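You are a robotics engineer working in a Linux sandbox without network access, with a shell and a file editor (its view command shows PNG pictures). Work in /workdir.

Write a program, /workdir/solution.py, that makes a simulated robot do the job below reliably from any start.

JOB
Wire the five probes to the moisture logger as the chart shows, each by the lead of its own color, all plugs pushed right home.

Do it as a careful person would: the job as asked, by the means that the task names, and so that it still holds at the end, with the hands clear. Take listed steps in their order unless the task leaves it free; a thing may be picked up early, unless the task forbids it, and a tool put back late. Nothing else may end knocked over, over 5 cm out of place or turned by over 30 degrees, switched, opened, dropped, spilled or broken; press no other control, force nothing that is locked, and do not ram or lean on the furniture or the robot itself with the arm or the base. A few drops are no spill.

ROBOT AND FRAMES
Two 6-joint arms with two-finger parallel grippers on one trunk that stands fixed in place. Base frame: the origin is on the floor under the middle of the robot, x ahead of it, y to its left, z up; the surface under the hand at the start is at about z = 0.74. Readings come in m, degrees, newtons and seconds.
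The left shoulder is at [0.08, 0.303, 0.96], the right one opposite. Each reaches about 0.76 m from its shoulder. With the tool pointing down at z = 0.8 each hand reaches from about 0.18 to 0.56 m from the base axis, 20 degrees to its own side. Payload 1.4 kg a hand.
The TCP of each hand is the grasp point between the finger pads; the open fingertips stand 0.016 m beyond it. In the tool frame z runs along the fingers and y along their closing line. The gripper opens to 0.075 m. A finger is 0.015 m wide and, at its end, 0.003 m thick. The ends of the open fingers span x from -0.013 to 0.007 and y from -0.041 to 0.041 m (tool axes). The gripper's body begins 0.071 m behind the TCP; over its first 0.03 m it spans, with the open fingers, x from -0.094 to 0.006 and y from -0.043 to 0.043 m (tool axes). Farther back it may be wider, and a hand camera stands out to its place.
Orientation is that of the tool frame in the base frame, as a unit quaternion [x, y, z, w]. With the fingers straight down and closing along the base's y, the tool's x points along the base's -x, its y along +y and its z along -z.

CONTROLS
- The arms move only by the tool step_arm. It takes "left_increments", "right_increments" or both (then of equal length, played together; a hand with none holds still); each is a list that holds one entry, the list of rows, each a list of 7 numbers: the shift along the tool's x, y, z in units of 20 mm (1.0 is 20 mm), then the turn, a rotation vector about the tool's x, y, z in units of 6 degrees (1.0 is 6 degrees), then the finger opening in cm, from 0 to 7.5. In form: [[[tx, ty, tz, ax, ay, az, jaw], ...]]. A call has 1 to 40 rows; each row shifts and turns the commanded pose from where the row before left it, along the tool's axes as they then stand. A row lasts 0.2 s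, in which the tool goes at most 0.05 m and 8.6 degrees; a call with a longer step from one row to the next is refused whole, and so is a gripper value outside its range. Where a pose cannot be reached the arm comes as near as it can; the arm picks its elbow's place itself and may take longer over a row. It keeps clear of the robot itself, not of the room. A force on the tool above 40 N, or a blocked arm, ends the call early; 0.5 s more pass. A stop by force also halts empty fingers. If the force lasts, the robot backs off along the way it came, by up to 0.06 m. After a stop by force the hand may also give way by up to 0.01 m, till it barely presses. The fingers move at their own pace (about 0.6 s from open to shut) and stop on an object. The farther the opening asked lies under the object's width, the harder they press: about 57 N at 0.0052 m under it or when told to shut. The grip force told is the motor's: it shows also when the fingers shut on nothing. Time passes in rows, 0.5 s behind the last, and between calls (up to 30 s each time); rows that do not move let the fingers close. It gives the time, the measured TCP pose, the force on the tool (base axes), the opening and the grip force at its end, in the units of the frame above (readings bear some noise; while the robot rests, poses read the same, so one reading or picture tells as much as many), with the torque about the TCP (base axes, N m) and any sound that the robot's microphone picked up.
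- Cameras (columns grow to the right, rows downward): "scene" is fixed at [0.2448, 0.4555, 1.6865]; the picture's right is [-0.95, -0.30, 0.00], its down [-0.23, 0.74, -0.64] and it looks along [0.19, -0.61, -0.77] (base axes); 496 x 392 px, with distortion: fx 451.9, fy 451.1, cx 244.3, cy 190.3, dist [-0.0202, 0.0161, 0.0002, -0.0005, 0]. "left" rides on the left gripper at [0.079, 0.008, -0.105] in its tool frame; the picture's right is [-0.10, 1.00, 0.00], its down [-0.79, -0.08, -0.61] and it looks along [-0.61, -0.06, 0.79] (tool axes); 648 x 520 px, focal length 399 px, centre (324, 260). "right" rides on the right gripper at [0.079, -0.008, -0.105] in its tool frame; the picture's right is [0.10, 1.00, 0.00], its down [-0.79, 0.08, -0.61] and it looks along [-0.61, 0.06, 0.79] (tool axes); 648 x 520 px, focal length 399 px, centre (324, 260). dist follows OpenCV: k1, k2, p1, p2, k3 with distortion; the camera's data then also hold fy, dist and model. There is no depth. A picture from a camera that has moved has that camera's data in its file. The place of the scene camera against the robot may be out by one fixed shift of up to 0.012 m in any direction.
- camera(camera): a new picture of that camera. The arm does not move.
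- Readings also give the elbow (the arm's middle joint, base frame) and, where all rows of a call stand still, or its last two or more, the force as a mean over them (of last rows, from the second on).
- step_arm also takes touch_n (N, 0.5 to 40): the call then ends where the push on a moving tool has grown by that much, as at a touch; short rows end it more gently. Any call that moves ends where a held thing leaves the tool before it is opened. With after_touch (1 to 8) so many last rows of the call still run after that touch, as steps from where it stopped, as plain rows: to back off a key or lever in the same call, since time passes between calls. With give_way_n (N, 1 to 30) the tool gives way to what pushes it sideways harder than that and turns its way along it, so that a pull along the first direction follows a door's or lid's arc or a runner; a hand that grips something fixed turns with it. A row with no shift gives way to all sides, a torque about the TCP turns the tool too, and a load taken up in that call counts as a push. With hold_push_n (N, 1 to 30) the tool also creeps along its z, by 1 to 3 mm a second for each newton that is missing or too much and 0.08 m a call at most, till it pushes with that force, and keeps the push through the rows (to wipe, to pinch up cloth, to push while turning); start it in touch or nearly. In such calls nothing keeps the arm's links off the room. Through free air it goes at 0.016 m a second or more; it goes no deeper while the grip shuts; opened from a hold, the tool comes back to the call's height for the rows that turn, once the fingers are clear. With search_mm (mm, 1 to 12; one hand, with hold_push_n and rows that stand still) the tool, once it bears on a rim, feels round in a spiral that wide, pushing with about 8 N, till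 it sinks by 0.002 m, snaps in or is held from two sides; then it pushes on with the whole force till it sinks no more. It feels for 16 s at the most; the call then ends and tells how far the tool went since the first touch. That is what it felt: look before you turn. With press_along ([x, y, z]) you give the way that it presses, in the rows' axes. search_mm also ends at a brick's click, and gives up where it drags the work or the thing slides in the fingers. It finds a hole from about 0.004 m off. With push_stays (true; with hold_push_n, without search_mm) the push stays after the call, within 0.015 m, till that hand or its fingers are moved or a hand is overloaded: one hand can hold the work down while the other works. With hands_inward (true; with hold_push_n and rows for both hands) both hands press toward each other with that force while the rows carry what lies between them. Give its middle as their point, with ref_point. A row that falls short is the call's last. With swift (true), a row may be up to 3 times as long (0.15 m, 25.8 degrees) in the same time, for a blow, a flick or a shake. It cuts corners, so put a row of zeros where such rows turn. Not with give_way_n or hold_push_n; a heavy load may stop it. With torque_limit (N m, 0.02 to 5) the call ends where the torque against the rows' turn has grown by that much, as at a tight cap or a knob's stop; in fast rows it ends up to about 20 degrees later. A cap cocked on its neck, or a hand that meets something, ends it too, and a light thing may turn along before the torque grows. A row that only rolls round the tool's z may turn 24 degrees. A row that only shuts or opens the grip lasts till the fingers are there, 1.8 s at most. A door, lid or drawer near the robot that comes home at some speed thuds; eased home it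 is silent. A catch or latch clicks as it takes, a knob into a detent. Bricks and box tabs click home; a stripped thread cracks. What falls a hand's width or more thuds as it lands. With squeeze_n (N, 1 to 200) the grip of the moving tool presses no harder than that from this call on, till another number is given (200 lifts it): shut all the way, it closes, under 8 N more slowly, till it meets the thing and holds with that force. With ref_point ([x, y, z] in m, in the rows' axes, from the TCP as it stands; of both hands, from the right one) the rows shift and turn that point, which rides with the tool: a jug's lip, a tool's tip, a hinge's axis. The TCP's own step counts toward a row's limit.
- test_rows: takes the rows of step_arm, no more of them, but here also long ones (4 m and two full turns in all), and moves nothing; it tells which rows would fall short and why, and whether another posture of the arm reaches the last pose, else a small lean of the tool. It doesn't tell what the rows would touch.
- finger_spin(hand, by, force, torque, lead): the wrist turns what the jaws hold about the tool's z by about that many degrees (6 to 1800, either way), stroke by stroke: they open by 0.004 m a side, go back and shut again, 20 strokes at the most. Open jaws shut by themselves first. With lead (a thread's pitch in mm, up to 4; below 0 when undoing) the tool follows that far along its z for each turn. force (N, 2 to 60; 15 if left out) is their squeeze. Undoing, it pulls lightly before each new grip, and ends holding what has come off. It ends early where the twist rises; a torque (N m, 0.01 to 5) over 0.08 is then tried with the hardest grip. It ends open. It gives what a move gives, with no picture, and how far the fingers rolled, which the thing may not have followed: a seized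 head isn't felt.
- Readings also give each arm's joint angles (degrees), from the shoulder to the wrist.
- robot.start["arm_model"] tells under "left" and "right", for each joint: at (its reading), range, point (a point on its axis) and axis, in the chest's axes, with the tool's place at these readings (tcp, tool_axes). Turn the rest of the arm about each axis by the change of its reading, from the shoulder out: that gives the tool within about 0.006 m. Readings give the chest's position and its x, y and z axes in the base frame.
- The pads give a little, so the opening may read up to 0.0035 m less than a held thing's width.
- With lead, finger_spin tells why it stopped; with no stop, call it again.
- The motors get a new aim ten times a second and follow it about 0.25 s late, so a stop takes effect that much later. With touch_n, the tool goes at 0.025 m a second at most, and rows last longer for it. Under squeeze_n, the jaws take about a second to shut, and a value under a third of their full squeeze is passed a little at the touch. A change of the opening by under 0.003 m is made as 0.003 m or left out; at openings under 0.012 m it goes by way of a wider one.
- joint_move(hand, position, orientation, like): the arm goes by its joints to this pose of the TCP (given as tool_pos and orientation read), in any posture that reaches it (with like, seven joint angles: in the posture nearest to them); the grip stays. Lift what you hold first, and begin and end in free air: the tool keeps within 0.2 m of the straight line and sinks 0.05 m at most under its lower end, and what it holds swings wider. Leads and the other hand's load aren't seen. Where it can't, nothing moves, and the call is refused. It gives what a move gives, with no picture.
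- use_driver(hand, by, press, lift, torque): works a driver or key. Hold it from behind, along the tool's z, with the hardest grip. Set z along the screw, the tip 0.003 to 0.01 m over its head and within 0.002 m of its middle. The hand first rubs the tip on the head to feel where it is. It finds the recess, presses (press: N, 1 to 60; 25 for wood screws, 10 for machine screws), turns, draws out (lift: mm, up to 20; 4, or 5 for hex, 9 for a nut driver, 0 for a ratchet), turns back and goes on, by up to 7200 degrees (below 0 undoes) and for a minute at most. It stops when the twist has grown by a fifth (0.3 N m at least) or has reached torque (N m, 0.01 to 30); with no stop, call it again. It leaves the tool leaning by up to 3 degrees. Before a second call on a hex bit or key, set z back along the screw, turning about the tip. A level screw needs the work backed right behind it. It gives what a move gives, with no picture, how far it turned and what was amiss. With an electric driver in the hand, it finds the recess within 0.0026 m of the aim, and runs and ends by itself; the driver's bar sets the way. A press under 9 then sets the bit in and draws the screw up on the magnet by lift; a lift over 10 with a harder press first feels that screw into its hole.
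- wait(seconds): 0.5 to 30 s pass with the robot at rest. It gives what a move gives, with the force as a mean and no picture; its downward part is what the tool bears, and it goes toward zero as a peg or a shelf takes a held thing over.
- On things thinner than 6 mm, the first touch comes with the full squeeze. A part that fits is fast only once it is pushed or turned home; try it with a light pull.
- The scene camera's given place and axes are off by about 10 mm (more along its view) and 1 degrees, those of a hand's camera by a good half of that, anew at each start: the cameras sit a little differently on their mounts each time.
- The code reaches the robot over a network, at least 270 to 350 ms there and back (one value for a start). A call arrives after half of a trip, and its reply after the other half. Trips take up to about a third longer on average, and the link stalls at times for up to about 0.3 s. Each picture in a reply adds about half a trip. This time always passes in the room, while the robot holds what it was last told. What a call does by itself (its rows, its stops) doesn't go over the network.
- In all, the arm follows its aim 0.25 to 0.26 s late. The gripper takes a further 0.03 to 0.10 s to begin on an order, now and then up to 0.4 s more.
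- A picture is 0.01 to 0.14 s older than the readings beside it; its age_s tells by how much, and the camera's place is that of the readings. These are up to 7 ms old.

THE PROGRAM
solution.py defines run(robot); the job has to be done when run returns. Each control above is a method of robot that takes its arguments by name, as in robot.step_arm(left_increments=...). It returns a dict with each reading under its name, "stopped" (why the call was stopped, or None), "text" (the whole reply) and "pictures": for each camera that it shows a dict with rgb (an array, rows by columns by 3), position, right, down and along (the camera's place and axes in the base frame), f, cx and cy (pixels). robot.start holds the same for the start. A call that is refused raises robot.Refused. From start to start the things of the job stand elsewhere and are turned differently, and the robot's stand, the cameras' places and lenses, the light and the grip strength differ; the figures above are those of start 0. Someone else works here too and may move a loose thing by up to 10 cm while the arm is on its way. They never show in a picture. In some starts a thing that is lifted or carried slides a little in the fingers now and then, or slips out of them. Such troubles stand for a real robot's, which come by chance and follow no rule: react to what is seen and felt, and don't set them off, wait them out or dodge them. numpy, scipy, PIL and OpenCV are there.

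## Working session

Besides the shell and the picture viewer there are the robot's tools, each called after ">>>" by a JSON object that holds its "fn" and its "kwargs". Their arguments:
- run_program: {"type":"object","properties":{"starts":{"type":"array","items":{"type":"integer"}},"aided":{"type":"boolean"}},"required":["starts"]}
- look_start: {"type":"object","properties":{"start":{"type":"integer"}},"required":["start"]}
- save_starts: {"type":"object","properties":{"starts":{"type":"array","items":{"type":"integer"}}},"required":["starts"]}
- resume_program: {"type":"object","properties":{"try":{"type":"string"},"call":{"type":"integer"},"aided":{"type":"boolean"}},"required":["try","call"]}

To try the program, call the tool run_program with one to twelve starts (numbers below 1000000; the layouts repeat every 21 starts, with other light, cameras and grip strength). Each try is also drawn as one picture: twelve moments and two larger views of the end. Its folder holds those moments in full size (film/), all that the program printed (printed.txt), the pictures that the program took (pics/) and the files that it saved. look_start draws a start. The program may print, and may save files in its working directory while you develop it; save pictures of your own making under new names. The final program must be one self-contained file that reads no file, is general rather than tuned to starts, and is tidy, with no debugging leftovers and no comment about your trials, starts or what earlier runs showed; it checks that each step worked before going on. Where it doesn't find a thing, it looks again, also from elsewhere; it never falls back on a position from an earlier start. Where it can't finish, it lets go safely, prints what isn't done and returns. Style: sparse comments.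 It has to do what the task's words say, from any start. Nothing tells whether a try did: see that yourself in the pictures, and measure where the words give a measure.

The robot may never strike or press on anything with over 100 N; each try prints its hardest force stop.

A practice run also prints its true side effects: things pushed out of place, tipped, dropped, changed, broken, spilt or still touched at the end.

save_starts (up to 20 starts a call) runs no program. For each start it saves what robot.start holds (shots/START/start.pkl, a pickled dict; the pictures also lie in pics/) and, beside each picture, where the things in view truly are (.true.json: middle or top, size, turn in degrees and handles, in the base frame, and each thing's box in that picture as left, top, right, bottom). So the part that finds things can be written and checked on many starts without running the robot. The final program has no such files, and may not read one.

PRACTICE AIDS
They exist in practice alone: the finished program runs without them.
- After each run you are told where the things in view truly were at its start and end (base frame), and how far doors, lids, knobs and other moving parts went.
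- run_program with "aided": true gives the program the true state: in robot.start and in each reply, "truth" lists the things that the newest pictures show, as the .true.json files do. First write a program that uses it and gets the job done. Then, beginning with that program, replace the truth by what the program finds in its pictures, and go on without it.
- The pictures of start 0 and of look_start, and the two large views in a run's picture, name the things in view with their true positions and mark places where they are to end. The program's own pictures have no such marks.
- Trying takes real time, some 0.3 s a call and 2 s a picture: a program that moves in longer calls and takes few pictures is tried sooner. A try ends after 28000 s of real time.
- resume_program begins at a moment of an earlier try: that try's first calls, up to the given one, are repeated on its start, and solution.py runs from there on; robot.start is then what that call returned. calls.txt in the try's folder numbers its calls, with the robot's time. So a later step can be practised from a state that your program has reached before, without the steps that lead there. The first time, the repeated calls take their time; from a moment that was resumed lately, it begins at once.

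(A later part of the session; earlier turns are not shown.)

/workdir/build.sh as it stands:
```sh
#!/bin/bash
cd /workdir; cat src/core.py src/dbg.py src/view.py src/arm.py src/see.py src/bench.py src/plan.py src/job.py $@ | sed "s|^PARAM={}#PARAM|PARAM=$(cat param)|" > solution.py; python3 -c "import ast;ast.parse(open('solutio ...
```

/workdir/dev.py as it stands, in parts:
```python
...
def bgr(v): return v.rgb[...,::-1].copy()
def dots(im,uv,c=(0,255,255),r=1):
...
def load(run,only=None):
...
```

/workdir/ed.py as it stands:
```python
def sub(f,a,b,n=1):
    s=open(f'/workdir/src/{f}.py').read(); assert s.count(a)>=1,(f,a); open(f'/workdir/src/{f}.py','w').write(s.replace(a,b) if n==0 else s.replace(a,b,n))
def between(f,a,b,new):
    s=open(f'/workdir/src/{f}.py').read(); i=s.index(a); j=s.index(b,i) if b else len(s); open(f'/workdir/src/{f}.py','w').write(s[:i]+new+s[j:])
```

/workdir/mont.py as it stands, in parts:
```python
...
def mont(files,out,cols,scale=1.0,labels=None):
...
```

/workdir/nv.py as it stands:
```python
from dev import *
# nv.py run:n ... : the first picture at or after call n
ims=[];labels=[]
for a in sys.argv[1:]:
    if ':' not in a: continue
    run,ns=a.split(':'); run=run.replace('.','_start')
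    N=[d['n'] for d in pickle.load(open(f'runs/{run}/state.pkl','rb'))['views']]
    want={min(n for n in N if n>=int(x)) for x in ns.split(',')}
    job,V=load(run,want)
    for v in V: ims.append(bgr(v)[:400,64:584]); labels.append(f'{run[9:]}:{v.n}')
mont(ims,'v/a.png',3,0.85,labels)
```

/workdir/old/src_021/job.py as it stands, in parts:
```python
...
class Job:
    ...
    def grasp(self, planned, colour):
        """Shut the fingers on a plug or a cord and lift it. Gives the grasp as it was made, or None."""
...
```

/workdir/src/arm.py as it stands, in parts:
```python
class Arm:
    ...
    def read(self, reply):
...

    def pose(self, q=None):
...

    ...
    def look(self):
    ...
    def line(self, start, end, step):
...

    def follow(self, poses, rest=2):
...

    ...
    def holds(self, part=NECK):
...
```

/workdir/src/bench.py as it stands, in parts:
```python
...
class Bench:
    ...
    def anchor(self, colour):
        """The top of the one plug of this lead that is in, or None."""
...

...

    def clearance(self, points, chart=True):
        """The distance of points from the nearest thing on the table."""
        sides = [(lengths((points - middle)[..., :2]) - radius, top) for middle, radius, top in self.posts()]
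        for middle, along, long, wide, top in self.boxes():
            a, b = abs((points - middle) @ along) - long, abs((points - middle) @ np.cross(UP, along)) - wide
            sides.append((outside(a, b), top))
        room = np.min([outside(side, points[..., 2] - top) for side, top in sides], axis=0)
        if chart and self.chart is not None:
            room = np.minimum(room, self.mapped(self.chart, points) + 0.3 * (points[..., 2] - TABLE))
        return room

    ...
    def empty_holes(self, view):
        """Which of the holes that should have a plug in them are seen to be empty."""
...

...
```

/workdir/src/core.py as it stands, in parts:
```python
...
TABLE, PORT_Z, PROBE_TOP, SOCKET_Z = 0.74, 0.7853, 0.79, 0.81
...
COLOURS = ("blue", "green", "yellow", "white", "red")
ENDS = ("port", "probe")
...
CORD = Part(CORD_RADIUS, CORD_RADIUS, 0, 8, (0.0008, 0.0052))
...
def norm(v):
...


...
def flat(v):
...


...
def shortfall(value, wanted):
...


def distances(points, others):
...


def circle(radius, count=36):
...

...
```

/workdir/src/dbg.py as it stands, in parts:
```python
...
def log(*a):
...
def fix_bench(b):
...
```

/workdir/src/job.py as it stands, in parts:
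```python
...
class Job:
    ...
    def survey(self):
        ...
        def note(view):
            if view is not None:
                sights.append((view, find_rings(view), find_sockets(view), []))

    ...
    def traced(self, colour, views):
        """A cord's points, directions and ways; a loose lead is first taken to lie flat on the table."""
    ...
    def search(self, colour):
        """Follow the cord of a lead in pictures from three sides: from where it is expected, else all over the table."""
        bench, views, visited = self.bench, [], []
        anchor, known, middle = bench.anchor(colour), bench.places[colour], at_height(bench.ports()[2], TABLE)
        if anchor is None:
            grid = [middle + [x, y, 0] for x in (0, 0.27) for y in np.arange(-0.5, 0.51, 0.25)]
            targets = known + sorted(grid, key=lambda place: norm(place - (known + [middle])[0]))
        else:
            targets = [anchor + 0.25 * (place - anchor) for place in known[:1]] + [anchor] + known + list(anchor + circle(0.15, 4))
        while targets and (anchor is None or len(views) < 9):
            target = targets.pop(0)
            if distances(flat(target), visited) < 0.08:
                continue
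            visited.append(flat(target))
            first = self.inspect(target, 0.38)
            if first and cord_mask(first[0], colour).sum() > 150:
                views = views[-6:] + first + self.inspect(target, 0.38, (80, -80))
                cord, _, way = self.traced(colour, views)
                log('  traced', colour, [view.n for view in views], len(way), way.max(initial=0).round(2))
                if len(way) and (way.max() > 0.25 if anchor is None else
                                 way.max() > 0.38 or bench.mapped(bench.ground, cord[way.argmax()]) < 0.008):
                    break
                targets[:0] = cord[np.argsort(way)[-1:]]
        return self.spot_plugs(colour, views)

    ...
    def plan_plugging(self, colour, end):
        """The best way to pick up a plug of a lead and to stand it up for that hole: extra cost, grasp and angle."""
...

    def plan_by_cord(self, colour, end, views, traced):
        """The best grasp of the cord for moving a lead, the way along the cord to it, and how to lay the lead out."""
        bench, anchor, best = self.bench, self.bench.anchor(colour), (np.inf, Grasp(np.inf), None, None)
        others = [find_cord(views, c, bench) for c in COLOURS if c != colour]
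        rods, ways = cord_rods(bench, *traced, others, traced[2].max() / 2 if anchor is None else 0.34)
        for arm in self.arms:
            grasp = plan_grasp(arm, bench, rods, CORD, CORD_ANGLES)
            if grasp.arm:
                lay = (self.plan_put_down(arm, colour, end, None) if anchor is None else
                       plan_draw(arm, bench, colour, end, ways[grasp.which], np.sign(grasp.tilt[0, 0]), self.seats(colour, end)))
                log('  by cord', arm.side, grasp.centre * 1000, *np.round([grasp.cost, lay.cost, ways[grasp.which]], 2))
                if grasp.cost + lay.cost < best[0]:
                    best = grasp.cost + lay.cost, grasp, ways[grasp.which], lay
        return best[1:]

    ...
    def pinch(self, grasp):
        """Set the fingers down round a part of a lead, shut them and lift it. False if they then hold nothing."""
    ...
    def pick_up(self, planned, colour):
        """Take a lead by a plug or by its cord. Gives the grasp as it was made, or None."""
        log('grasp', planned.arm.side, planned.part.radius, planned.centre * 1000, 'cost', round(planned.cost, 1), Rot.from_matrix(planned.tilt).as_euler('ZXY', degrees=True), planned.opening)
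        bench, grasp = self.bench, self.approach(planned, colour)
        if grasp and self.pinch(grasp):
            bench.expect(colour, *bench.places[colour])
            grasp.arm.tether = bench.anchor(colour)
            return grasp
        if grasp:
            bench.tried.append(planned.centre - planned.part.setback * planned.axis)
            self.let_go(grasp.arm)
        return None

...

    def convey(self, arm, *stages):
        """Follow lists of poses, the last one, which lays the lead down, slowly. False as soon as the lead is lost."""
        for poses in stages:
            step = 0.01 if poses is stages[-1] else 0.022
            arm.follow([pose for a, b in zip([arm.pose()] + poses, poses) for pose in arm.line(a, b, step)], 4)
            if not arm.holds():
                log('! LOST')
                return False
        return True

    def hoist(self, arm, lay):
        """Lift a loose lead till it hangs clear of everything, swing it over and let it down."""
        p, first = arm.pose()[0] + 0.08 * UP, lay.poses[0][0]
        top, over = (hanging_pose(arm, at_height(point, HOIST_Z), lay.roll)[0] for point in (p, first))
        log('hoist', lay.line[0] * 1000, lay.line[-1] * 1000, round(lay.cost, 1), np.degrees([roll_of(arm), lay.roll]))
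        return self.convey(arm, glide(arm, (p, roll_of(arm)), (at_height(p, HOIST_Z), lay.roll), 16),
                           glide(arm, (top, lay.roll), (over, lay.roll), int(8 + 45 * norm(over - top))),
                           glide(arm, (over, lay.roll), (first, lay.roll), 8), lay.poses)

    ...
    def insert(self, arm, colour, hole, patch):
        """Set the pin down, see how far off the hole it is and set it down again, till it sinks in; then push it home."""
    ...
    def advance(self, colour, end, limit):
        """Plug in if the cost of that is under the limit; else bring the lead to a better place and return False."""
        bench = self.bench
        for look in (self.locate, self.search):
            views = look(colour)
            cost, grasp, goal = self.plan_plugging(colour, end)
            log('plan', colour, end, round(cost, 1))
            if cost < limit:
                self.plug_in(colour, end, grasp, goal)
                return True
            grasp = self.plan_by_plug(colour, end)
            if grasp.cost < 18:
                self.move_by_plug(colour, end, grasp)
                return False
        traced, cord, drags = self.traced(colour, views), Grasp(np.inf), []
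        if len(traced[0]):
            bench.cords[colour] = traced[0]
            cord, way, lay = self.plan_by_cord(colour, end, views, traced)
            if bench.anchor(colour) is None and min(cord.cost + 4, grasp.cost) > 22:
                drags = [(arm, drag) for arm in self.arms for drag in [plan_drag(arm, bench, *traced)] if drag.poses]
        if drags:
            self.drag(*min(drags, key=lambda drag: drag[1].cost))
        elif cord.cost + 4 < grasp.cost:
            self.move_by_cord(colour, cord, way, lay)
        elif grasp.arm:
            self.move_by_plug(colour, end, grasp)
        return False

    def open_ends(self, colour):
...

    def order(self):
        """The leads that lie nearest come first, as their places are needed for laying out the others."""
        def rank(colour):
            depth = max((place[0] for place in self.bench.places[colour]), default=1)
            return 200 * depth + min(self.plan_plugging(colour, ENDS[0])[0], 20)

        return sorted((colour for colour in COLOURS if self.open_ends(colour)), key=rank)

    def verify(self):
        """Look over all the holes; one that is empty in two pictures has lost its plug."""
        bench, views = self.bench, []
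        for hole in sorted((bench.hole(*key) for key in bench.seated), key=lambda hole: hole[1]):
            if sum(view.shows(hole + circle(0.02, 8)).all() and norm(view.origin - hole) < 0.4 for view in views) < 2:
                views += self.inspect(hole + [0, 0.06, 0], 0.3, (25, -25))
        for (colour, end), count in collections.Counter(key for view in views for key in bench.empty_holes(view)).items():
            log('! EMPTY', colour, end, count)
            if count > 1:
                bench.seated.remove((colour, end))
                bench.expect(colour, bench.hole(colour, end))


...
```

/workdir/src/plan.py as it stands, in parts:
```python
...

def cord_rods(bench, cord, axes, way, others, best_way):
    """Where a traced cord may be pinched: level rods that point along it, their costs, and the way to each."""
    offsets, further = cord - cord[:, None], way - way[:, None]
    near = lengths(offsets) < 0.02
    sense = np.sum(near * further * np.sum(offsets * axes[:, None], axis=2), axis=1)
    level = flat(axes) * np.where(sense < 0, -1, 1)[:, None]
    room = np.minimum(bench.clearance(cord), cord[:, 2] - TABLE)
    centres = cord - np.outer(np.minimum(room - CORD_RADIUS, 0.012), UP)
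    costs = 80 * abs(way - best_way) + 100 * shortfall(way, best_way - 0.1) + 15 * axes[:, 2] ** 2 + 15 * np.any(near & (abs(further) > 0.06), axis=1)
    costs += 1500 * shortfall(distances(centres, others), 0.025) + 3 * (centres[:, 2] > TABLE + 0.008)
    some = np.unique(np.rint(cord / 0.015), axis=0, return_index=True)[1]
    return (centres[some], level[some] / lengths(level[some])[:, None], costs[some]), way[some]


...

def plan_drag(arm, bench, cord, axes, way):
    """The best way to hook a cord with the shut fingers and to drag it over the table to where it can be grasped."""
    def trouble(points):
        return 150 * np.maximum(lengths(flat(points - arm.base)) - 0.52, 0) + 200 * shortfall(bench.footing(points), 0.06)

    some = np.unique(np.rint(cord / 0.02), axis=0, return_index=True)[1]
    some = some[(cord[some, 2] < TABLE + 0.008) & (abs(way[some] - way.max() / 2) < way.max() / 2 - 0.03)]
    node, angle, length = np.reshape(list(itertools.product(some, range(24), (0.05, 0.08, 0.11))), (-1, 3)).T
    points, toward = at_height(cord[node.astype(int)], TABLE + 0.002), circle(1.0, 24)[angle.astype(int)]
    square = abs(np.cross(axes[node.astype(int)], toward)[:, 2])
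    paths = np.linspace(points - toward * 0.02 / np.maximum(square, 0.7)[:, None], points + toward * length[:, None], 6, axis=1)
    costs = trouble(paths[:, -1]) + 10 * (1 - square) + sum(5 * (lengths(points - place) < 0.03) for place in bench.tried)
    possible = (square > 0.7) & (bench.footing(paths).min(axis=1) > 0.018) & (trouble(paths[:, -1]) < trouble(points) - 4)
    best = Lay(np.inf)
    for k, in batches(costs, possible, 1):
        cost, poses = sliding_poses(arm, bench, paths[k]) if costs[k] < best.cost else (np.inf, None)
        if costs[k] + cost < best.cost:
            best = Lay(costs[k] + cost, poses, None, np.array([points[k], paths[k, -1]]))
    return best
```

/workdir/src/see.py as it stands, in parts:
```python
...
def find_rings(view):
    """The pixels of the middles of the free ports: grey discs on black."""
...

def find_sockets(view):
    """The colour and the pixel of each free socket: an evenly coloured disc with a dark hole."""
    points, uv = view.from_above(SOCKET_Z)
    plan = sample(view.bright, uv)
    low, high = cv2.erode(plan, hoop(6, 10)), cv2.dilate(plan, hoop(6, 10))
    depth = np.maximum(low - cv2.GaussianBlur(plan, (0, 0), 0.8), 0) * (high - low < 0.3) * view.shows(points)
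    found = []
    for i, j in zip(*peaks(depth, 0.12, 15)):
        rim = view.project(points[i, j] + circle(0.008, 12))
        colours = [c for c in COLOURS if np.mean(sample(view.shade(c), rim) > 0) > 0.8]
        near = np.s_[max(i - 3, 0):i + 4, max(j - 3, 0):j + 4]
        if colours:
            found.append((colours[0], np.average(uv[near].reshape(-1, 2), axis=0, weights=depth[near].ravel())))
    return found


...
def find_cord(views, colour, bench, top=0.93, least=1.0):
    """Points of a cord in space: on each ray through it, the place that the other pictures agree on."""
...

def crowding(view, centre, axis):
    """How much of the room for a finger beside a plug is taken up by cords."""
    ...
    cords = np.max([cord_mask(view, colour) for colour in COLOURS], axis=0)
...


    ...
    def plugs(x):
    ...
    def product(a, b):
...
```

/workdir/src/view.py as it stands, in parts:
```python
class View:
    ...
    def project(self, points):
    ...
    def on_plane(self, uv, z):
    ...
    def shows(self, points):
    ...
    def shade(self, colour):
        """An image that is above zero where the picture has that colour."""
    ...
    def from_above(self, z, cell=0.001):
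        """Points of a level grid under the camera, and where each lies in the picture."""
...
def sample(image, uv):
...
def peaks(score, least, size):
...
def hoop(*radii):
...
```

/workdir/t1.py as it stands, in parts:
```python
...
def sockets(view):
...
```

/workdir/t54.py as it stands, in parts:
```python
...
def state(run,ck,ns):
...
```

View /workdir/v/a.png

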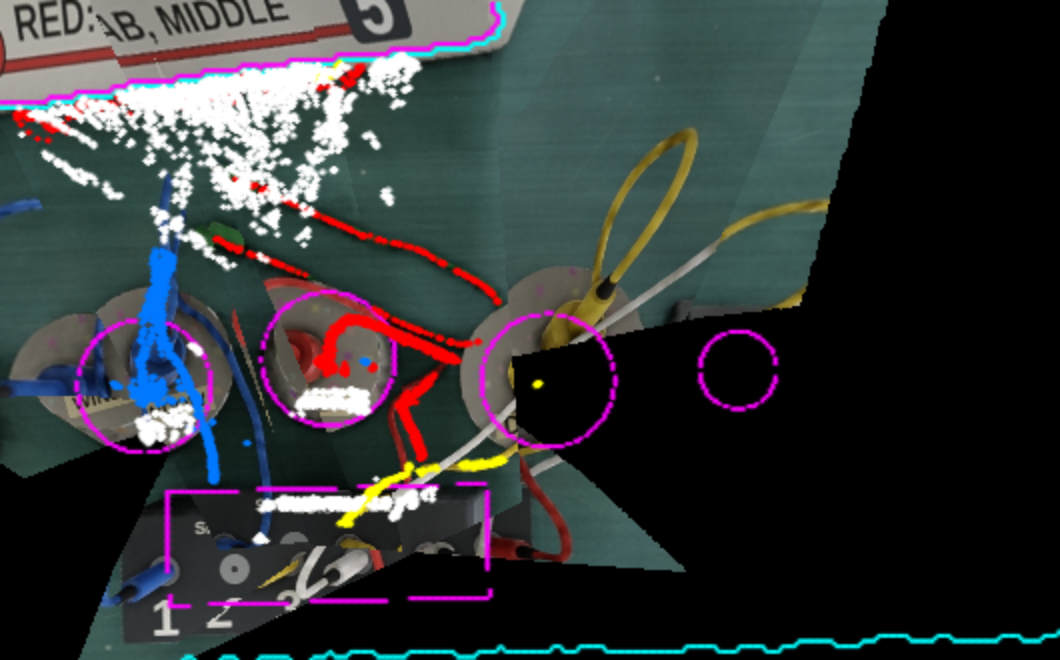

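```bash
cd /workdir && cat > t65.py <<'EOF'
from dev import *
import dev
ims=[]
for run in sys.argv[1:]:
    N=[d['n'] for d in pickle.load(open(f'runs/{run}/state.pkl','rb'))['views']]
    last=[int(l.split()[0][1:]) for l in open(f'runs/{run}/log.txt').read().split('SEATED')[-1].split('\n') if ' pic ' in l]
    job,V=load(run,set(last)); b=job.bench
    for v in V:
        e=b.empty_holes(v); S=find_sockets(v)
        print(run,v.n,e,[(c,(v.on_plane(uv,SOCKET_Z)-b.sockets[c]).round(3)[:2]*1000,round(norm(flat(v.origin-b.sockets[c]))/(v.origin[2]-SOCKET_Z),2)) for c,uv in S],len(find_rings(v)))
        if S: im=bgr(v); dots(im,np.array([uv for c,uv in S]),(255,0,255),2); ims.append(im)
mont(ims,'v/a.png',3,0.7)
EOF
python3 t65.py 051_start120 050_start109 050_start114 044_start113
```

```text
051_start120 710 set() [] 0
051_start120 712 {('white', 'probe')} [('white', array([0., 2.]), np.float64(0.83))] 0
051_start120 714 set() [] 0
051_start120 716 set() [] 0
051_start120 718 set() [] 0
051_start120 720 set() [] 0
051_start120 722 set() [] 0
051_start120 724 set() [] 0
051_start120 726 set() [] 0
051_start120 728 set() [] 0
050_start109 748 set() [] 0
050_start109 750 set() [] 0
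050_start109 752 set() [] 0
050_start109 754 set() [] 0
050_start109 756 set() [] 0
050_start109 758 set() [] 0
050_start109 762 set() [('white', array([161., 384.]), np.float64(2.7))] 0
050_start109 764 set() [('white', array([211., 504.]), np.float64(2.96))] 0
050_start114 713 set() [] 0
050_start114 715 set() [('white', array([264., 212.]), np.float64(0.55))] 0
050_start114 717 set() [] 0
050_start114 719 set() [] 0
050_start114 721 set() [] 0
050_start114 723 set() [] 0
050_start114 727 set() [] 0
050_start114 729 set() [] 0
044_start113 645 set() [] 0
044_start113 647 set() [] 0
044_start113 649 set() [] 0
044_start113 651 set() [] 0
044_start113 653 set() [] 0
044_start113 655 set() [] 0
044_start113 659 set() [] 0
044_start113 661 set() [] 0
```

View /workdir/v/a.png

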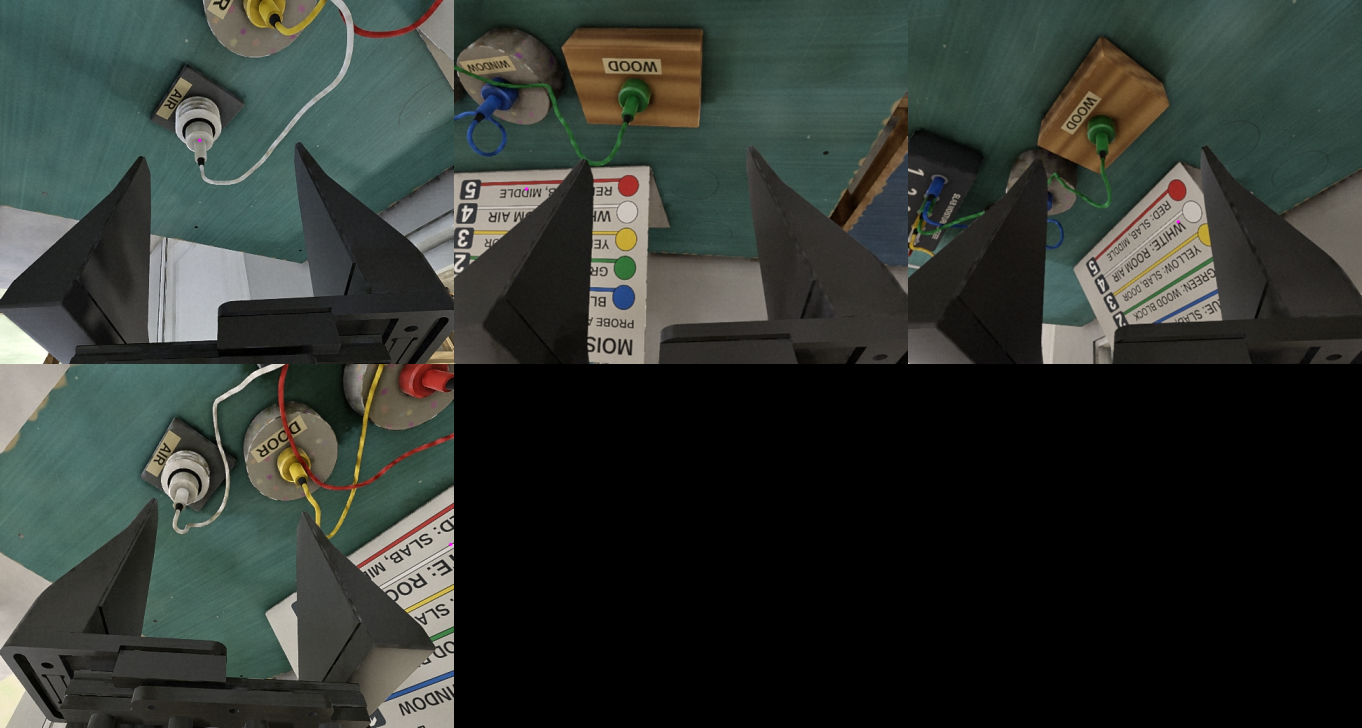

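```bash
cd /workdir && cat > t66.py <<'EOF'
from dev import *
import dev
def socks(view):
    points, uv = view.from_above(SOCKET_Z)
    plan = sample(view.bright, uv)
    low, high = cv2.erode(plan, hoop(6, 10)), cv2.dilate(plan, hoop(6, 10))
    depth = np.maximum(low - cv2.GaussianBlur(plan, (0, 0), 0.8), 0) * (high - low < 0.3) * view.shows(points)
    for i, j in zip(*peaks(depth, 0.12, 15)):
        rim = view.project(points[i, j] + circle(0.008, 12))
        colours = [c for c in COLOURS if np.mean(sample(view.shade(c), rim) > 0) > 0.8]
        if colours: yield colours[0],points[i,j],depth[i,j]
run=sys.argv[1]
N=[d['n'] for d in pickle.load(open(f'runs/{run}/state.pkl','rb'))['views']]
cks=sorted(int(os.path.basename(f)[2:-4]) for f in glob.glob(f'runs/{run}/ck*.pkl'))
real=collections.defaultdict(list); false=[]
for k in range(0,len(N),40):
  job,V=load(run,set(N[k:k+40])); b=job.bench
  for v in V:
    c0=max([c for c in cks if c<=v.n] or cks[:1]); S=pickle.load(open(f'runs/{run}/ck{c0}.pkl','rb'))['bench']
    for c,p,d in socks(v):
        off=norm(p-S['sockets'][c]); dist=norm(p-v.origin)
        if dist>0.4: continue
        if off<0.012 and (c,'probe') not in S['seated']: real[c].append(d)
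        elif off<0.16: false.append((v.n,c,round(off,3),round(float(d),2),(c,'probe') in S['seated']))
print(run,{c:(len(d),np.percentile(d,[0,10,50]).round(2).tolist()) for c,d in real.items()}); print(false)
EOF
for r in 051_start120 050_start109 044_start113; do python3 t66.py $r; done
```

```text
051_start120 {'green': (6, [0.81, 0.92, 1.12]), 'blue': (4, [1.15, 1.15, 1.17]), 'yellow': (17, [1.0, 1.14, 1.47]), 'red': (6, [0.85, 0.96, 1.37]), 'white': (8, [0.45, 0.83, 1.18])}
[(134, 'white', 0.102, 0.13, False), (712, 'white', 0.002, 0.13, True)]
050_start109 {'green': (6, [0.4, 0.47, 0.65]), 'blue': (10, [0.46, 0.47, 1.1]), 'white': (12, [1.0, 1.25, 1.36]), 'yellow': (5, [0.71, 0.99, 1.45]), 'red': (8, [1.0, 1.07, 1.16])}
[]
044_start113 {'green': (4, [0.84, 0.86, 0.92]), 'blue': (11, [0.78, 0.78, 1.1]), 'white': (9, [0.53, 0.94, 1.46]), 'yellow': (4, [1.52, 1.52, 1.53]), 'red': (12, [0.48, 0.78, 1.14])}
[(85, 'blue', 0.029, 0.77, False)]
```

```bash
cd /workdir && cp -r src old/src_051 && cat > /tmp/e.py <<'EOF'
import sys; sys.path.insert(0,'/workdir')
from ed import *
sub('see','def find_sockets(view):','def find_sockets(view, least=0.28):')
sub('see','zip(*peaks(depth, 0.12, 15))','zip(*peaks(depth, least, 15))')
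sub('job','find_rings(view), find_sockets(view), []','find_rings(view), find_sockets(view, 0.12), []')
# order
between('job','    def order(self):','    def verify','''    def order(self):
        """First the leads in front, whose places are needed; then those behind the cores, before cords arch over them."""
        def rank(colour):
            places = np.reshape(self.bench.places[colour] or [9, 9, 9], (-1, 3))
            ahead, aside = (places[:, :2] - self.bench.logger[:2]).mean(axis=0)
            return 100 + abs(aside) if ahead > 0.12 else 200 * ahead + min(self.plan_plugging(colour, ENDS[0])[0], 20)

        return sorted((colour for colour in COLOURS if self.open_ends(colour)), key=rank)

''')
between('job','    def convey(self','    def hoist','''    def convey(self, arm, *stages):
        """Follow lists of poses, the last one, which lays the lead down, slowly. False if the lead is lost or caught."""
        for poses in stages:
            step = 0.01 if poses is stages[-1] else 0.022
            track = [pose for a, b in zip([arm.pose()] + poses, poses) for pose in arm.line(a, b, step)]
            if not (arm.follow(track, 4) and arm.holds()):
                log('! LOST')
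                return False
        return True

''')
sub('job','''                if len(way) and (way.max() > 0.25 if anchor is None else
''','''                enough = 0.1 if len(views) > 8 and bench.plugs[colour] else 0.25
                if len(way) and (way.max() > enough if anchor is None else
''')
between('plan','def cord_rods(','    offsets, further','''def cord_rods(bench, colour, cord, axes, way):
    """Where a traced cord may be pinched: level rods that point along it, their costs, and the way to each."""
''')
between('plan','    costs = 80 * abs(way - best_way)','    some = np.unique(np.rint(cord / 0.015)','''    costs = 30 * abs(way - way.max() / 2) if bench.anchor(colour) is None else 80 * abs(way - 0.34) + 100 * shortfall(way, 0.24)
    costs += 15 * axes[:, 2] ** 2 + 15 * np.any(near & (abs(further) > 0.06), axis=1) + 3 * (centres[:, 2] > TABLE + 0.008)
    costs += 1500 * shortfall(distances(centres, [clouds[c] for c in clouds]), 0.025) + bench.overhang(clouds, centres)
''')
sub('plan','def cord_rods(bench, colour, cord, axes, way):','def cord_rods(bench, colour, clouds, cord, axes, way):')
sub('plan','[clouds[c] for c in clouds]','clouds.values()')
sub('bench','    def clearance(self','''    def overhang(self, clouds, points):
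        """The cost of working at these points under the cords, given as clouds by colour, of leads that are plugged in."""
        cords = [flat(cloud) for colour, cloud in clouds.items() if self.anchor(colour) is not None]
        return 400 * shortfall(distances(flat(points), cords), 0.035)

    def clearance(self''')
sub('plan','def plan_drag(arm, bench, cord, axes, way):','def plan_drag(arm, bench, clouds, cord, axes, way):')
sub('plan','''    possible = (square > 0.7)''','''    costs += bench.overhang(clouds, paths).max(axis=1)
    possible = (square > 0.7)''')
sub('job','def plan_by_cord(self, colour, end, views, traced):','def plan_by_cord(self, colour, end, clouds, traced):')
sub('job','''        others = [find_cord(views, c, bench) for c in COLOURS if c != colour]
        rods, ways = cord_rods(bench, *traced, others, traced[2].max() / 2 if anchor is None else 0.34)
''','''        rods, ways = cord_rods(bench, colour, clouds, *traced)
''')
sub('job','''            cord, way, lay = self.plan_by_cord(colour, end, views, traced)
''','''            clouds = {c: find_cord(views, c, bench) for c in COLOURS if c != colour}
            cord, way, lay = self.plan_by_cord(colour, end, clouds, traced)
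''')
sub('job','plan_drag(arm, bench, *traced)','plan_drag(arm, bench, clouds, *traced)')
sub('see','def crowding(','''def pinched_colour(view):
    """The colour of the cord that comes out of the shut fingers toward the camera, or None if that is not clear."""
    marks = list(itertools.product(np.linspace(0.009, 0.013, 5), np.linspace(-0.002, 0.002, 5), (0.008, 0.012, 0.016)))
    uv = view.project(view.p + np.array(marks) @ view.R.T)
    share, colour = max((np.mean(sample(view.shade(colour), uv) > 0), colour) for colour in COLOURS)
    log('  pinched', view.n, {c: np.mean(sample(view.shade(c), uv) > 0).round(2) for c in COLOURS})
    return colour if share > 0.4 else None


def crowding(''')
sub('job','''        if grasp and self.pinch(grasp):
''','''        if grasp and self.pinch(grasp) and (grasp.part is not CORD or pinched_colour(grasp.arm.look()) in (colour, None)):
''')
EOF
python3 /tmp/e.py; grep -n "distances" src/core.py; echo "{'resume':'/workdir/runs/051_start119/ck368.pkl','limit':900,'only':['green','red']}" > param; ./build.sh; cat > t67.py <<'EOF'
from dev import *
import dev
dev.log=lambda *a:None
for run in sys.argv[1:]:
    job,V=load(run,set()); b=job.bench
    ck=min(int(os.path.basename(f)[2:-4]) for f in glob.glob(f'runs/{run}/ck*.pkl'))
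    b.__dict__.update(pickle.load(open(f'runs/{run}/ck{ck}.pkl','rb'))['bench']); fix_bench(b)
    print(run,job.order(),{c:(np.reshape(p,(-1,3))[:,:2]-b.logger[:2]).mean(axis=0).round(2).tolist() for c,p in b.places.items()})
EOF
python3 t67.py 051_start119 051_start120 050_start109 050_start114 044_start111 044_start112 044_start113 034_start44 034_start47 034_start54 026_start0 026_start3 026_start10
```

```text
93:def distances(points, others):
051_start119 ['blue', 'yellow', 'green', 'red', 'white'] {'blue': [-0.02, -0.24], 'green': [0.25, 0.07], 'yellow': [-0.01, 0.35], 'white': [0.17, 0.46], 'red': [0.24, -0.27]}
051_start120 ['blue', 'yellow', 'green', 'red', 'white'] {'blue': [-0.04, -0.24], 'green': [0.23, 0.09], 'yellow': [-0.04, 0.41], 'white': [0.21, 0.36], 'red': [0.24, -0.21]}
050_start109 ['blue', 'yellow', 'green', 'red', 'white'] {'blue': [-0.01, -0.21], 'green': [0.24, 0.09], 'yellow': [0.0, 0.44], 'white': [0.24, 0.35], 'red': [0.24, -0.23]}
050_start114 ['blue', 'yellow', 'green', 'red', 'white'] {'blue': [-0.03, -0.22], 'green': [0.24, 0.03], 'yellow': [-0.03, 0.28], 'white': [0.34, 0.3], 'red': [0.22, -0.21]}
044_start111 ['blue', 'yellow', 'green', 'red', 'white'] {'blue': [-0.02, -0.18], 'green': [0.22, 0.12], 'yellow': [-0.02, 0.38], 'white': [0.14, 0.47], 'red': [0.23, -0.27]}
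044_start112 ['yellow', 'blue', 'white', 'green', 'red'] {'blue': [-0.02, -0.25], 'green': [0.29, -0.0], 'yellow': [-0.05, 0.32], 'white': [0.12, 0.41], 'red': [0.26, -0.16]}
044_start113 ['blue', 'yellow', 'green', 'red', 'white'] {'blue': [-0.01, -0.2], 'green': [0.25, 0.0], 'yellow': [-0.0, 0.37], 'white': [0.25, 0.36], 'red': [0.25, -0.24]}
034_start44 ['blue', 'yellow', 'green', 'red', 'white'] {'blue': [-0.01, -0.25], 'green': [0.24, 0.01], 'yellow': [-0.0, 0.3], 'white': [0.23, 0.28], 'red': [0.21, -0.2]}
034_start47 ['blue', 'yellow', 'green', 'white', 'red'] {'blue': [-0.03, -0.26], 'green': [0.24, 0.14], 'yellow': [-0.03, 0.35], 'white': [0.25, 0.19], 'red': [0.22, -0.26]}
034_start54 ['blue', 'yellow', 'green', 'red', 'white'] {'blue': [0.0, -0.23], 'green': [0.24, -0.0], 'yellow': [-0.0, 0.42], 'white': [0.19, 0.45], 'red': [0.24, -0.19]}
026_start0 ['yellow', 'blue', 'green', 'red', 'white'] {'blue': [-0.01, -0.18], 'green': [0.25, 0.11], 'yellow': [-0.03, 0.31], 'white': [0.14, 0.43], 'red': [0.29, -0.2]}
026_start3 ['blue', 'yellow', 'green', 'red', 'white'] {'blue': [-0.02, -0.24], 'green': [0.22, 0.01], 'yellow': [0.07, 0.44], 'white': [0.26, 0.34], 'red': [0.28, -0.21]}
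026_start10 ['blue', 'yellow', 'green', 'red', 'white'] {'blue': [-0.0, -0.22], 'green': [0.24, 0.11], 'yellow': [0.01, 0.38], 'white': [0.2, 0.45], 'red': [0.29, -0.18]}
```

```bash
cd /workdir && python3 -c "
from ed import *
sub('job','if ahead > 0.12 else','if ahead > 0.1 else')"; echo "{'limit':1150}" > param; ./build.sh
```

```text
(no output)
```

>>> {"fn": "run_program", "kwargs": {"starts": [140]}}

```text
start 140: the program ran to its end; ended at 1810 s after 805 calls; force stops 0; side effects: ml blue tipped; picture: runs/052_start140/film.png
truly, at the start (base frame, m): blue probe lead middle [0.393, -0.576, 0.743]; blue probe plug middle [0.379, -0.449, 0.746], turned 2.0 degrees; blue probe plug middle [0.427, -0.453, 0.746], turned 26.0 degrees; green probe lead middle [0.627, -0.271, 0.743]; green probe plug middle [0.7, -0.166, 0.746], turned 145.0 degrees; yellow probe lead middle [0.416, -0.001, 0.743]; yellow probe plug middle [0.401, 0.126, 0.746], turned 28.0 degrees; yellow probe plug middle [0.449, 0.122, 0.746], turned 7.0 degrees; white probe lead middle [0.613, 0.112, 0.743]; white probe plug middle [0.589, 0.241, 0.746], turned 161.0 degrees; white probe plug middle [0.636, 0.232, 0.746], turned 161.0 degrees; red probe lead middle [0.624, -0.608, 0.743]; red probe plug middle [0.642, -0.481, 0.746], turned 20.0 degrees; red probe plug middle [0.687, -0.497, 0.746], turned 151.0 degrees; moisture logger middle [0.425, -0.22, 0.762], turned -90.0 degrees; door slab core middle [0.545, -0.385, 0.775], turned -85.0 degrees
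truly, at the end (base frame, m): blue probe lead middle [0.514, -0.188, 0.834]; blue probe plug middle [0.535, -0.135, 0.834], turned -104.0 degrees; blue probe plug middle [0.428, -0.13, 0.797], turned -36.0 degrees; green probe lead middle [0.51, -0.025, 0.845]; green probe plug middle [0.537, 0.101, 0.822], turned 98.0 degrees; green probe plug middle [0.429, -0.175, 0.798], turned -122.0 degrees; yellow probe lead middle [0.515, -0.305, 0.805]; yellow probe plug middle [0.429, -0.22, 0.797], turned -58.0 degrees; yellow probe plug middle [0.545, -0.385, 0.822], turned -67.0 degrees; white probe lead middle [0.526, -0.4, 0.841]; white probe plug middle [0.43, -0.265, 0.797], turned -177.0 degrees; white probe plug middle [0.55, -0.528, 0.822], turned -115.0 degrees; red probe lead middle [0.545, -0.279, 0.808]; red probe plug middle [0.43, -0.31, 0.797], turned -48.0 degrees; red probe plug middle [0.563, -0.231, 0.822], turned -147.0 degrees; long walnut block middle [0.402, 0.645, 0.749], turned -91.0 degrees
```

```bash
cd /workdir; python3 dg.py 052_start140 | cut -c1-400; grep -n 'pinched\|MOVED' runs/052_start140/log.txt
```

```text
== runs/052_start140
54 b (397,-445>86)(445,-448>85)v1 port:-1.4 GR[0,0,15][-2,0,4][-1,-3,4] 70 W|10|14 22 HO 23 H...pp SEATED
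105 b (455,-467>-105)v1 probe:0.8 GR[0,0,0][2,0,6][2,3,6] 85 W|10|12|18|23 39 W|10|12 32 31 H...ppp SEATED
162 y (407,132>91)(454,129>85)v1 port:6.3 GR[-24,-6,15][-1,1,1][-2,-1,2] 71 W|10|11|15 18 HO 20 H.....p SEATED
227 y (482,-485>-97)v1 probe:4.0 GR[0,0,0][0,0,6][0,2,6] 82? W|10|14|20 27 27 H...p SEATED
273 g (670,-132>71)(714,-150>66)v1 port:inf tr0.31 g (713,-150>68)(669,-132>68)v3 port:inf GRc[-144,-15,0][7,11,-7][7,10,-3][8,9,0] MISS
296 g (668,-134>65)(712,-152>62)v1 port:inf GRn[180,28,-12][-1,3,3][-1,4,5][-1,4,7] MISS
316 g (677,-131>72)(717,-148>56)v1 port:inf tr0.14 sock tr0.37 g (668,-136>71)(712,-156>64)v6 port:inf GRc[180,15,-12] ! replan 25.4[3,-1,2][4,-1,3][4,0,5] MISS
347 g (714,-147>61)(667,-138>32)v1 port:inf tr0.19 tr0.2 tr0.36 g (715,-146>68)(668,-136>69)v9 port:inf GRn[162,35,-12][4,3,1][5,6,4][5,8,7] put[445,-391] HO
391 g (448,-417>57)v1 port:-0.1 GR[0,0,15][-4,-2,3][-3,-2,3] 67 W|10|13|17 16 HO 18 H...ppp SEATED
445 g (443,155>78)v1 probe:-0.7 GL[0,0,15][-2,-1,1][-1,-2,1] 67 W|10|13|19 25 24 H...pppppp SEATED
496 r (659,-469>70)(703,-485>71)v1 port:inf GR[180,24,-12] ! replan 47.3[3,2,4][-4,-3,6] MISS
514 r (668,-473>65)(705,-486>71)v1 port:inf GRn[180,28,0] ! replan 16.1[1,5,3][2,7,5][2,9,7] put[445,-391] HO
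540 r (444,-420>112)v1 port:2.3 GR[0,0,8][-2,-1,4][-3,-2,4] 76 W|10|14|20 15 HO logger 15 H...ppppppppppppppppppppppppp SEATED
616 r (446,-588>-102)v1 probe:1.1 GR[0,0,15][-2,-1,6][-2,2,6] 72 W|10|14|17 21 22 H..p SEATED
655 w (594,251>80)(641,243>80)v1 port:inf GL[180,8,0][-2,1,3][-1,4,4] put[431,-32] HO
679 w (432,-4>-61)v1 port:2.2 GR[0,0,8][-2,-1,3][-2,4,3] 77 W|10|15|18 24 HO 24 H....p SEATED
735 w (473,-546>-104)v1 probe:-1.1 GR[0,0,15][-2,0,6][-2,3,6] 68 W|10|11|15 26 27 H...pppppp SEATED
523:  SOCKET MOVED 330 red [ 579.  -222.4  810. ]
914:  LOGGER MOVED [  438.9  -212.4 -1551.3]
```

View /workdir/runs/052_start140/film.png

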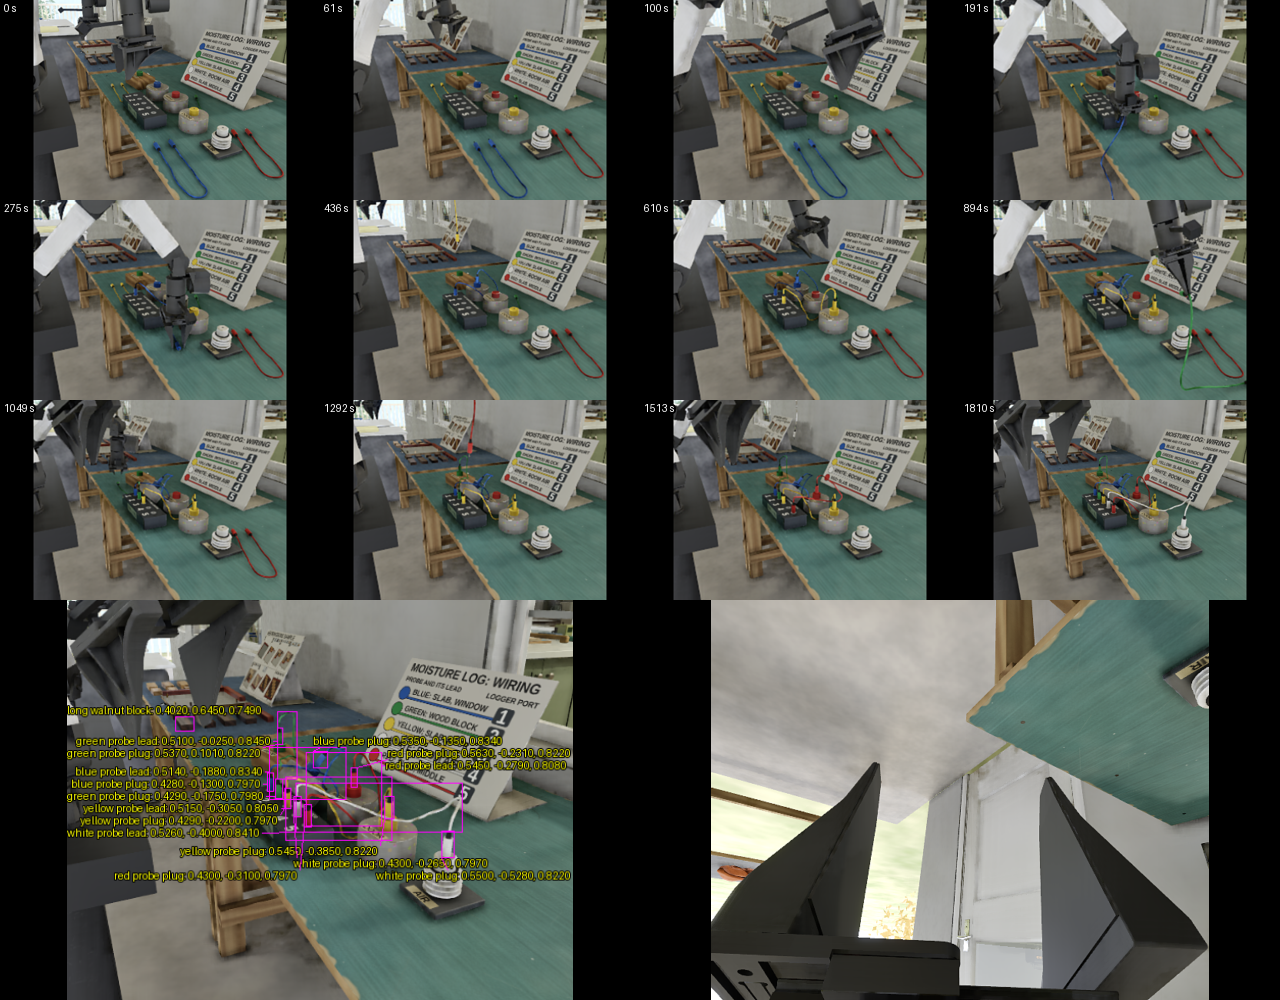

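```bash
cd /workdir && python3 nv.py 052.140:298,300,302,318,334,349,367,369,371,374,393,405; awk '/CHECKPOINT 347/,/CHECKPOINT 391/' runs/052_start140/log.txt | cut -c1-200 | tail -42
```

```text
#367 pic right p [ 547.9 -214.   971.1]
  lid 365 0.54 [-0.7 -3.2] share 0.61
  lid 367 0.51 [ 2.  -1.9] share 0.33
  traced green [351, 353, 355, 357, 359, 361, 363, 365, 367] 145 0.36
located green [ 715.2 -146.   746.5][36.5 93.1] [ 668.3 -136.9  746.5][34.3 93.9] 9 views TRUE 
plan green port inf
  by plug right [ 668.3 -136.9  746.5] 36.5 59.2
  by plug right [ 715.2 -146.   746.5] 24.7 47.4
  by cord right [ 610.1 -277.   742. ] 25.14 31.25 0.02
grasp right 0.003 [ 715.2 -146.   746.5] cost 24.7 [162.  35. -12.] 0.028484290344047477
#369 right t 843.5 p [ 664.7 -182.8  811.4] lag [ 0.2  1.4  1.1 -1.  -0.7 -0.6] F [1.3 0.2 2.8] open 28.8 0.0 elbow 64.5 64.4 
#370 pic right p [ 664.7 -182.8  811.4]
  seen 370 (array([-2.8, -5.4,  0. ]), array([32.6, 94.5]))
#371 right t 845.6 p [ 683.3 -189.1  781.8] lag [-0.2  1.4 -0.7 -0.3 -0.9 -0.8] F [-13.3  -3.    2.4] open 29.0 0.0 elbow 55.5 55.5 
#372 pic right p [ 682.5 -184.7  781.8]
  seen 372 (array([2.8, 1.2, 0. ]), array([32.3, 94.6]))
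#373 right t 847.3 p [ 701.5 -179.5  784.6] lag [-0.2  1.7 -0.5  1.3 -0.7 -0.7] F [-9.3 -1.4  1.5] open 29.0 0.0 elbow 46.4 46.5 
#374 right t 848.9 p [ 691.9 -178.4  763.2] lag [ 0.4  1.1 -0.3  0.6 -0.1 -0.7] F [-11.8  -3.8   1.9] open 29.0 0.1 elbow 45.8 45.9 
#375 right t 850.6 p [ 703.9 -179.5  763.5] lag [ 0.3  1.2  0.3 -0.9 -0.1 -0.8] F [-10.3  -2.9   2.8] open 29.0 0.2 elbow 38.2 38.2 
#376 right t 852.0 p [ 702.2 -180.4  757.8] lag [ 0.   1.4 -0.2 -0.  -0.1 -0.1] F [-9.6 -3.2  2.6] open 28.8 0.0 elbow 38.2 38.2 
#377 right t 853.4 p [ 701.4 -181.   757.5] lag [ 0.   2.6 -1.2  0.5  0.   0.1] F [-9.8 -3.1  5. ] open 28.8 0.1 elbow 39.0 39.2 
  off [3.7 2.6 1.2]
#378 right t 855.0 p [ 700.6 -180.6  753. ] lag [-0.   1.8 -0.3 -0.  -0.  -0. ] F [-10.8  -3.    4.7] open 13.4 0.1 elbow 38.0 38.3 
#379 right t 856.4 p [ 699.8 -181.4  752.8] lag [ 0.   2.8 -1.2  0.5  0.   0. ] F [-10.2  -1.9   4.6] open 13.4 0.1 elbow 39.2 39.2 
#380 pic right p [ 699.8 -181.4  752.8]
  off2 [4.7 6.5 3.9] 380
#381 right t 858.9 p [ 700.4 -181.2  749.8] lag [ 0.   2.1 -0.4  0.5  0.   0. ] F [-11.4  -2.9   4.2] open 2.7 22.2 elbow 38.3 38.5 
#382 right t 860.1 p [ 700.5 -180.9  750. ] lag [-0.   2.2 -0.8  0.8 -0.  -0. ] F [-8.7 -1.6  4.1] open 3.0 12.7 elbow 38.8 38.9 
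  off3 [4.8 7.6 6.7]
#383 right t 861.9 p [ 682.3 -184.7  754.5] lag [-0.  -2.  -1.7  0.9 -0.8 -0.5] F [-2.4 -1.1 -4.3] open 3.2 12.8 elbow 52.1 52.2 
  holds True 0.0032
put down 22.7 (array([ 445.2, -391.6,  740. ]), array([ -2., 100.]))
hoist [ 445.2 -391.6  740. ] [ 663.3 -711.9  740. ] 22.7 [ 82.3 107.7]
#384 right t 870.9 p [ 669.1 -188.3 1381.6] lag [ 0.4 -2.2  0.5  2.3  0.6 -0.6] F [6.1 0.7 1.2] open 3.2 13.3 elbow 42.6 42.6 
#385 right t 872.5 p [ 667.6 -188.6 1380.4] lag [ 0.2 -1.4 -0.1  0.5  0.  -0.3] F [4.9 1.5 1.2] open 3.2 12.9 elbow 43.0 43.1 
#386 right t 881.3 p [ 589.9 -613.5 1395.1] lag [-0.4  1.3 -0.5 -1.2 -0.6 -0.4] F [-5.8  2.8 -1.7] open 3.2 12.6 elbow 40.8 40.8 
#387 right t 885.5 p [ 673.5 -657.7 1218.4] lag [-0.3  0.9 -0.2 -1.2 -0.6  0.2] F [-4.1  2.2  0.8] open 3.2 12.4 elbow 40.1 40.4 
#388 right t 894.4 p [ 483.6 -619.1  973.9] lag [ 0.2  1.4  0.9  0.9 -0.7  0.3] F [ 0.  -0.6  1.9] open 3.2 12.8 elbow 49.2 49.1 
#389 right t 902.2 p [ 445.6 -450.1  770.2] lag [-0.3  1.2  0.4 -0.3 -0.3  0.3] F [0.3 1.  1.9] open 3.0 12.1 elbow 96.1 96.1 
#390 right t 903.3 p [ 447.2 -447.5  770. ] lag [-0.4  1.2  0.4 -0.1 -0.4  0.3] F [-1.  -0.1  2.4] open 24.0 0.1 elbow 96.0 96.1 
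#391 right t 905.1 p [ 449.8 -448.4  818.5] lag [-0.3 -1.3 -1.   1.4 -0.4  0.3] F [-0.8  0.8 -3.2] open 24.0 0.1 elbow 92.7 92.8 
CHECKPOINT 391
```

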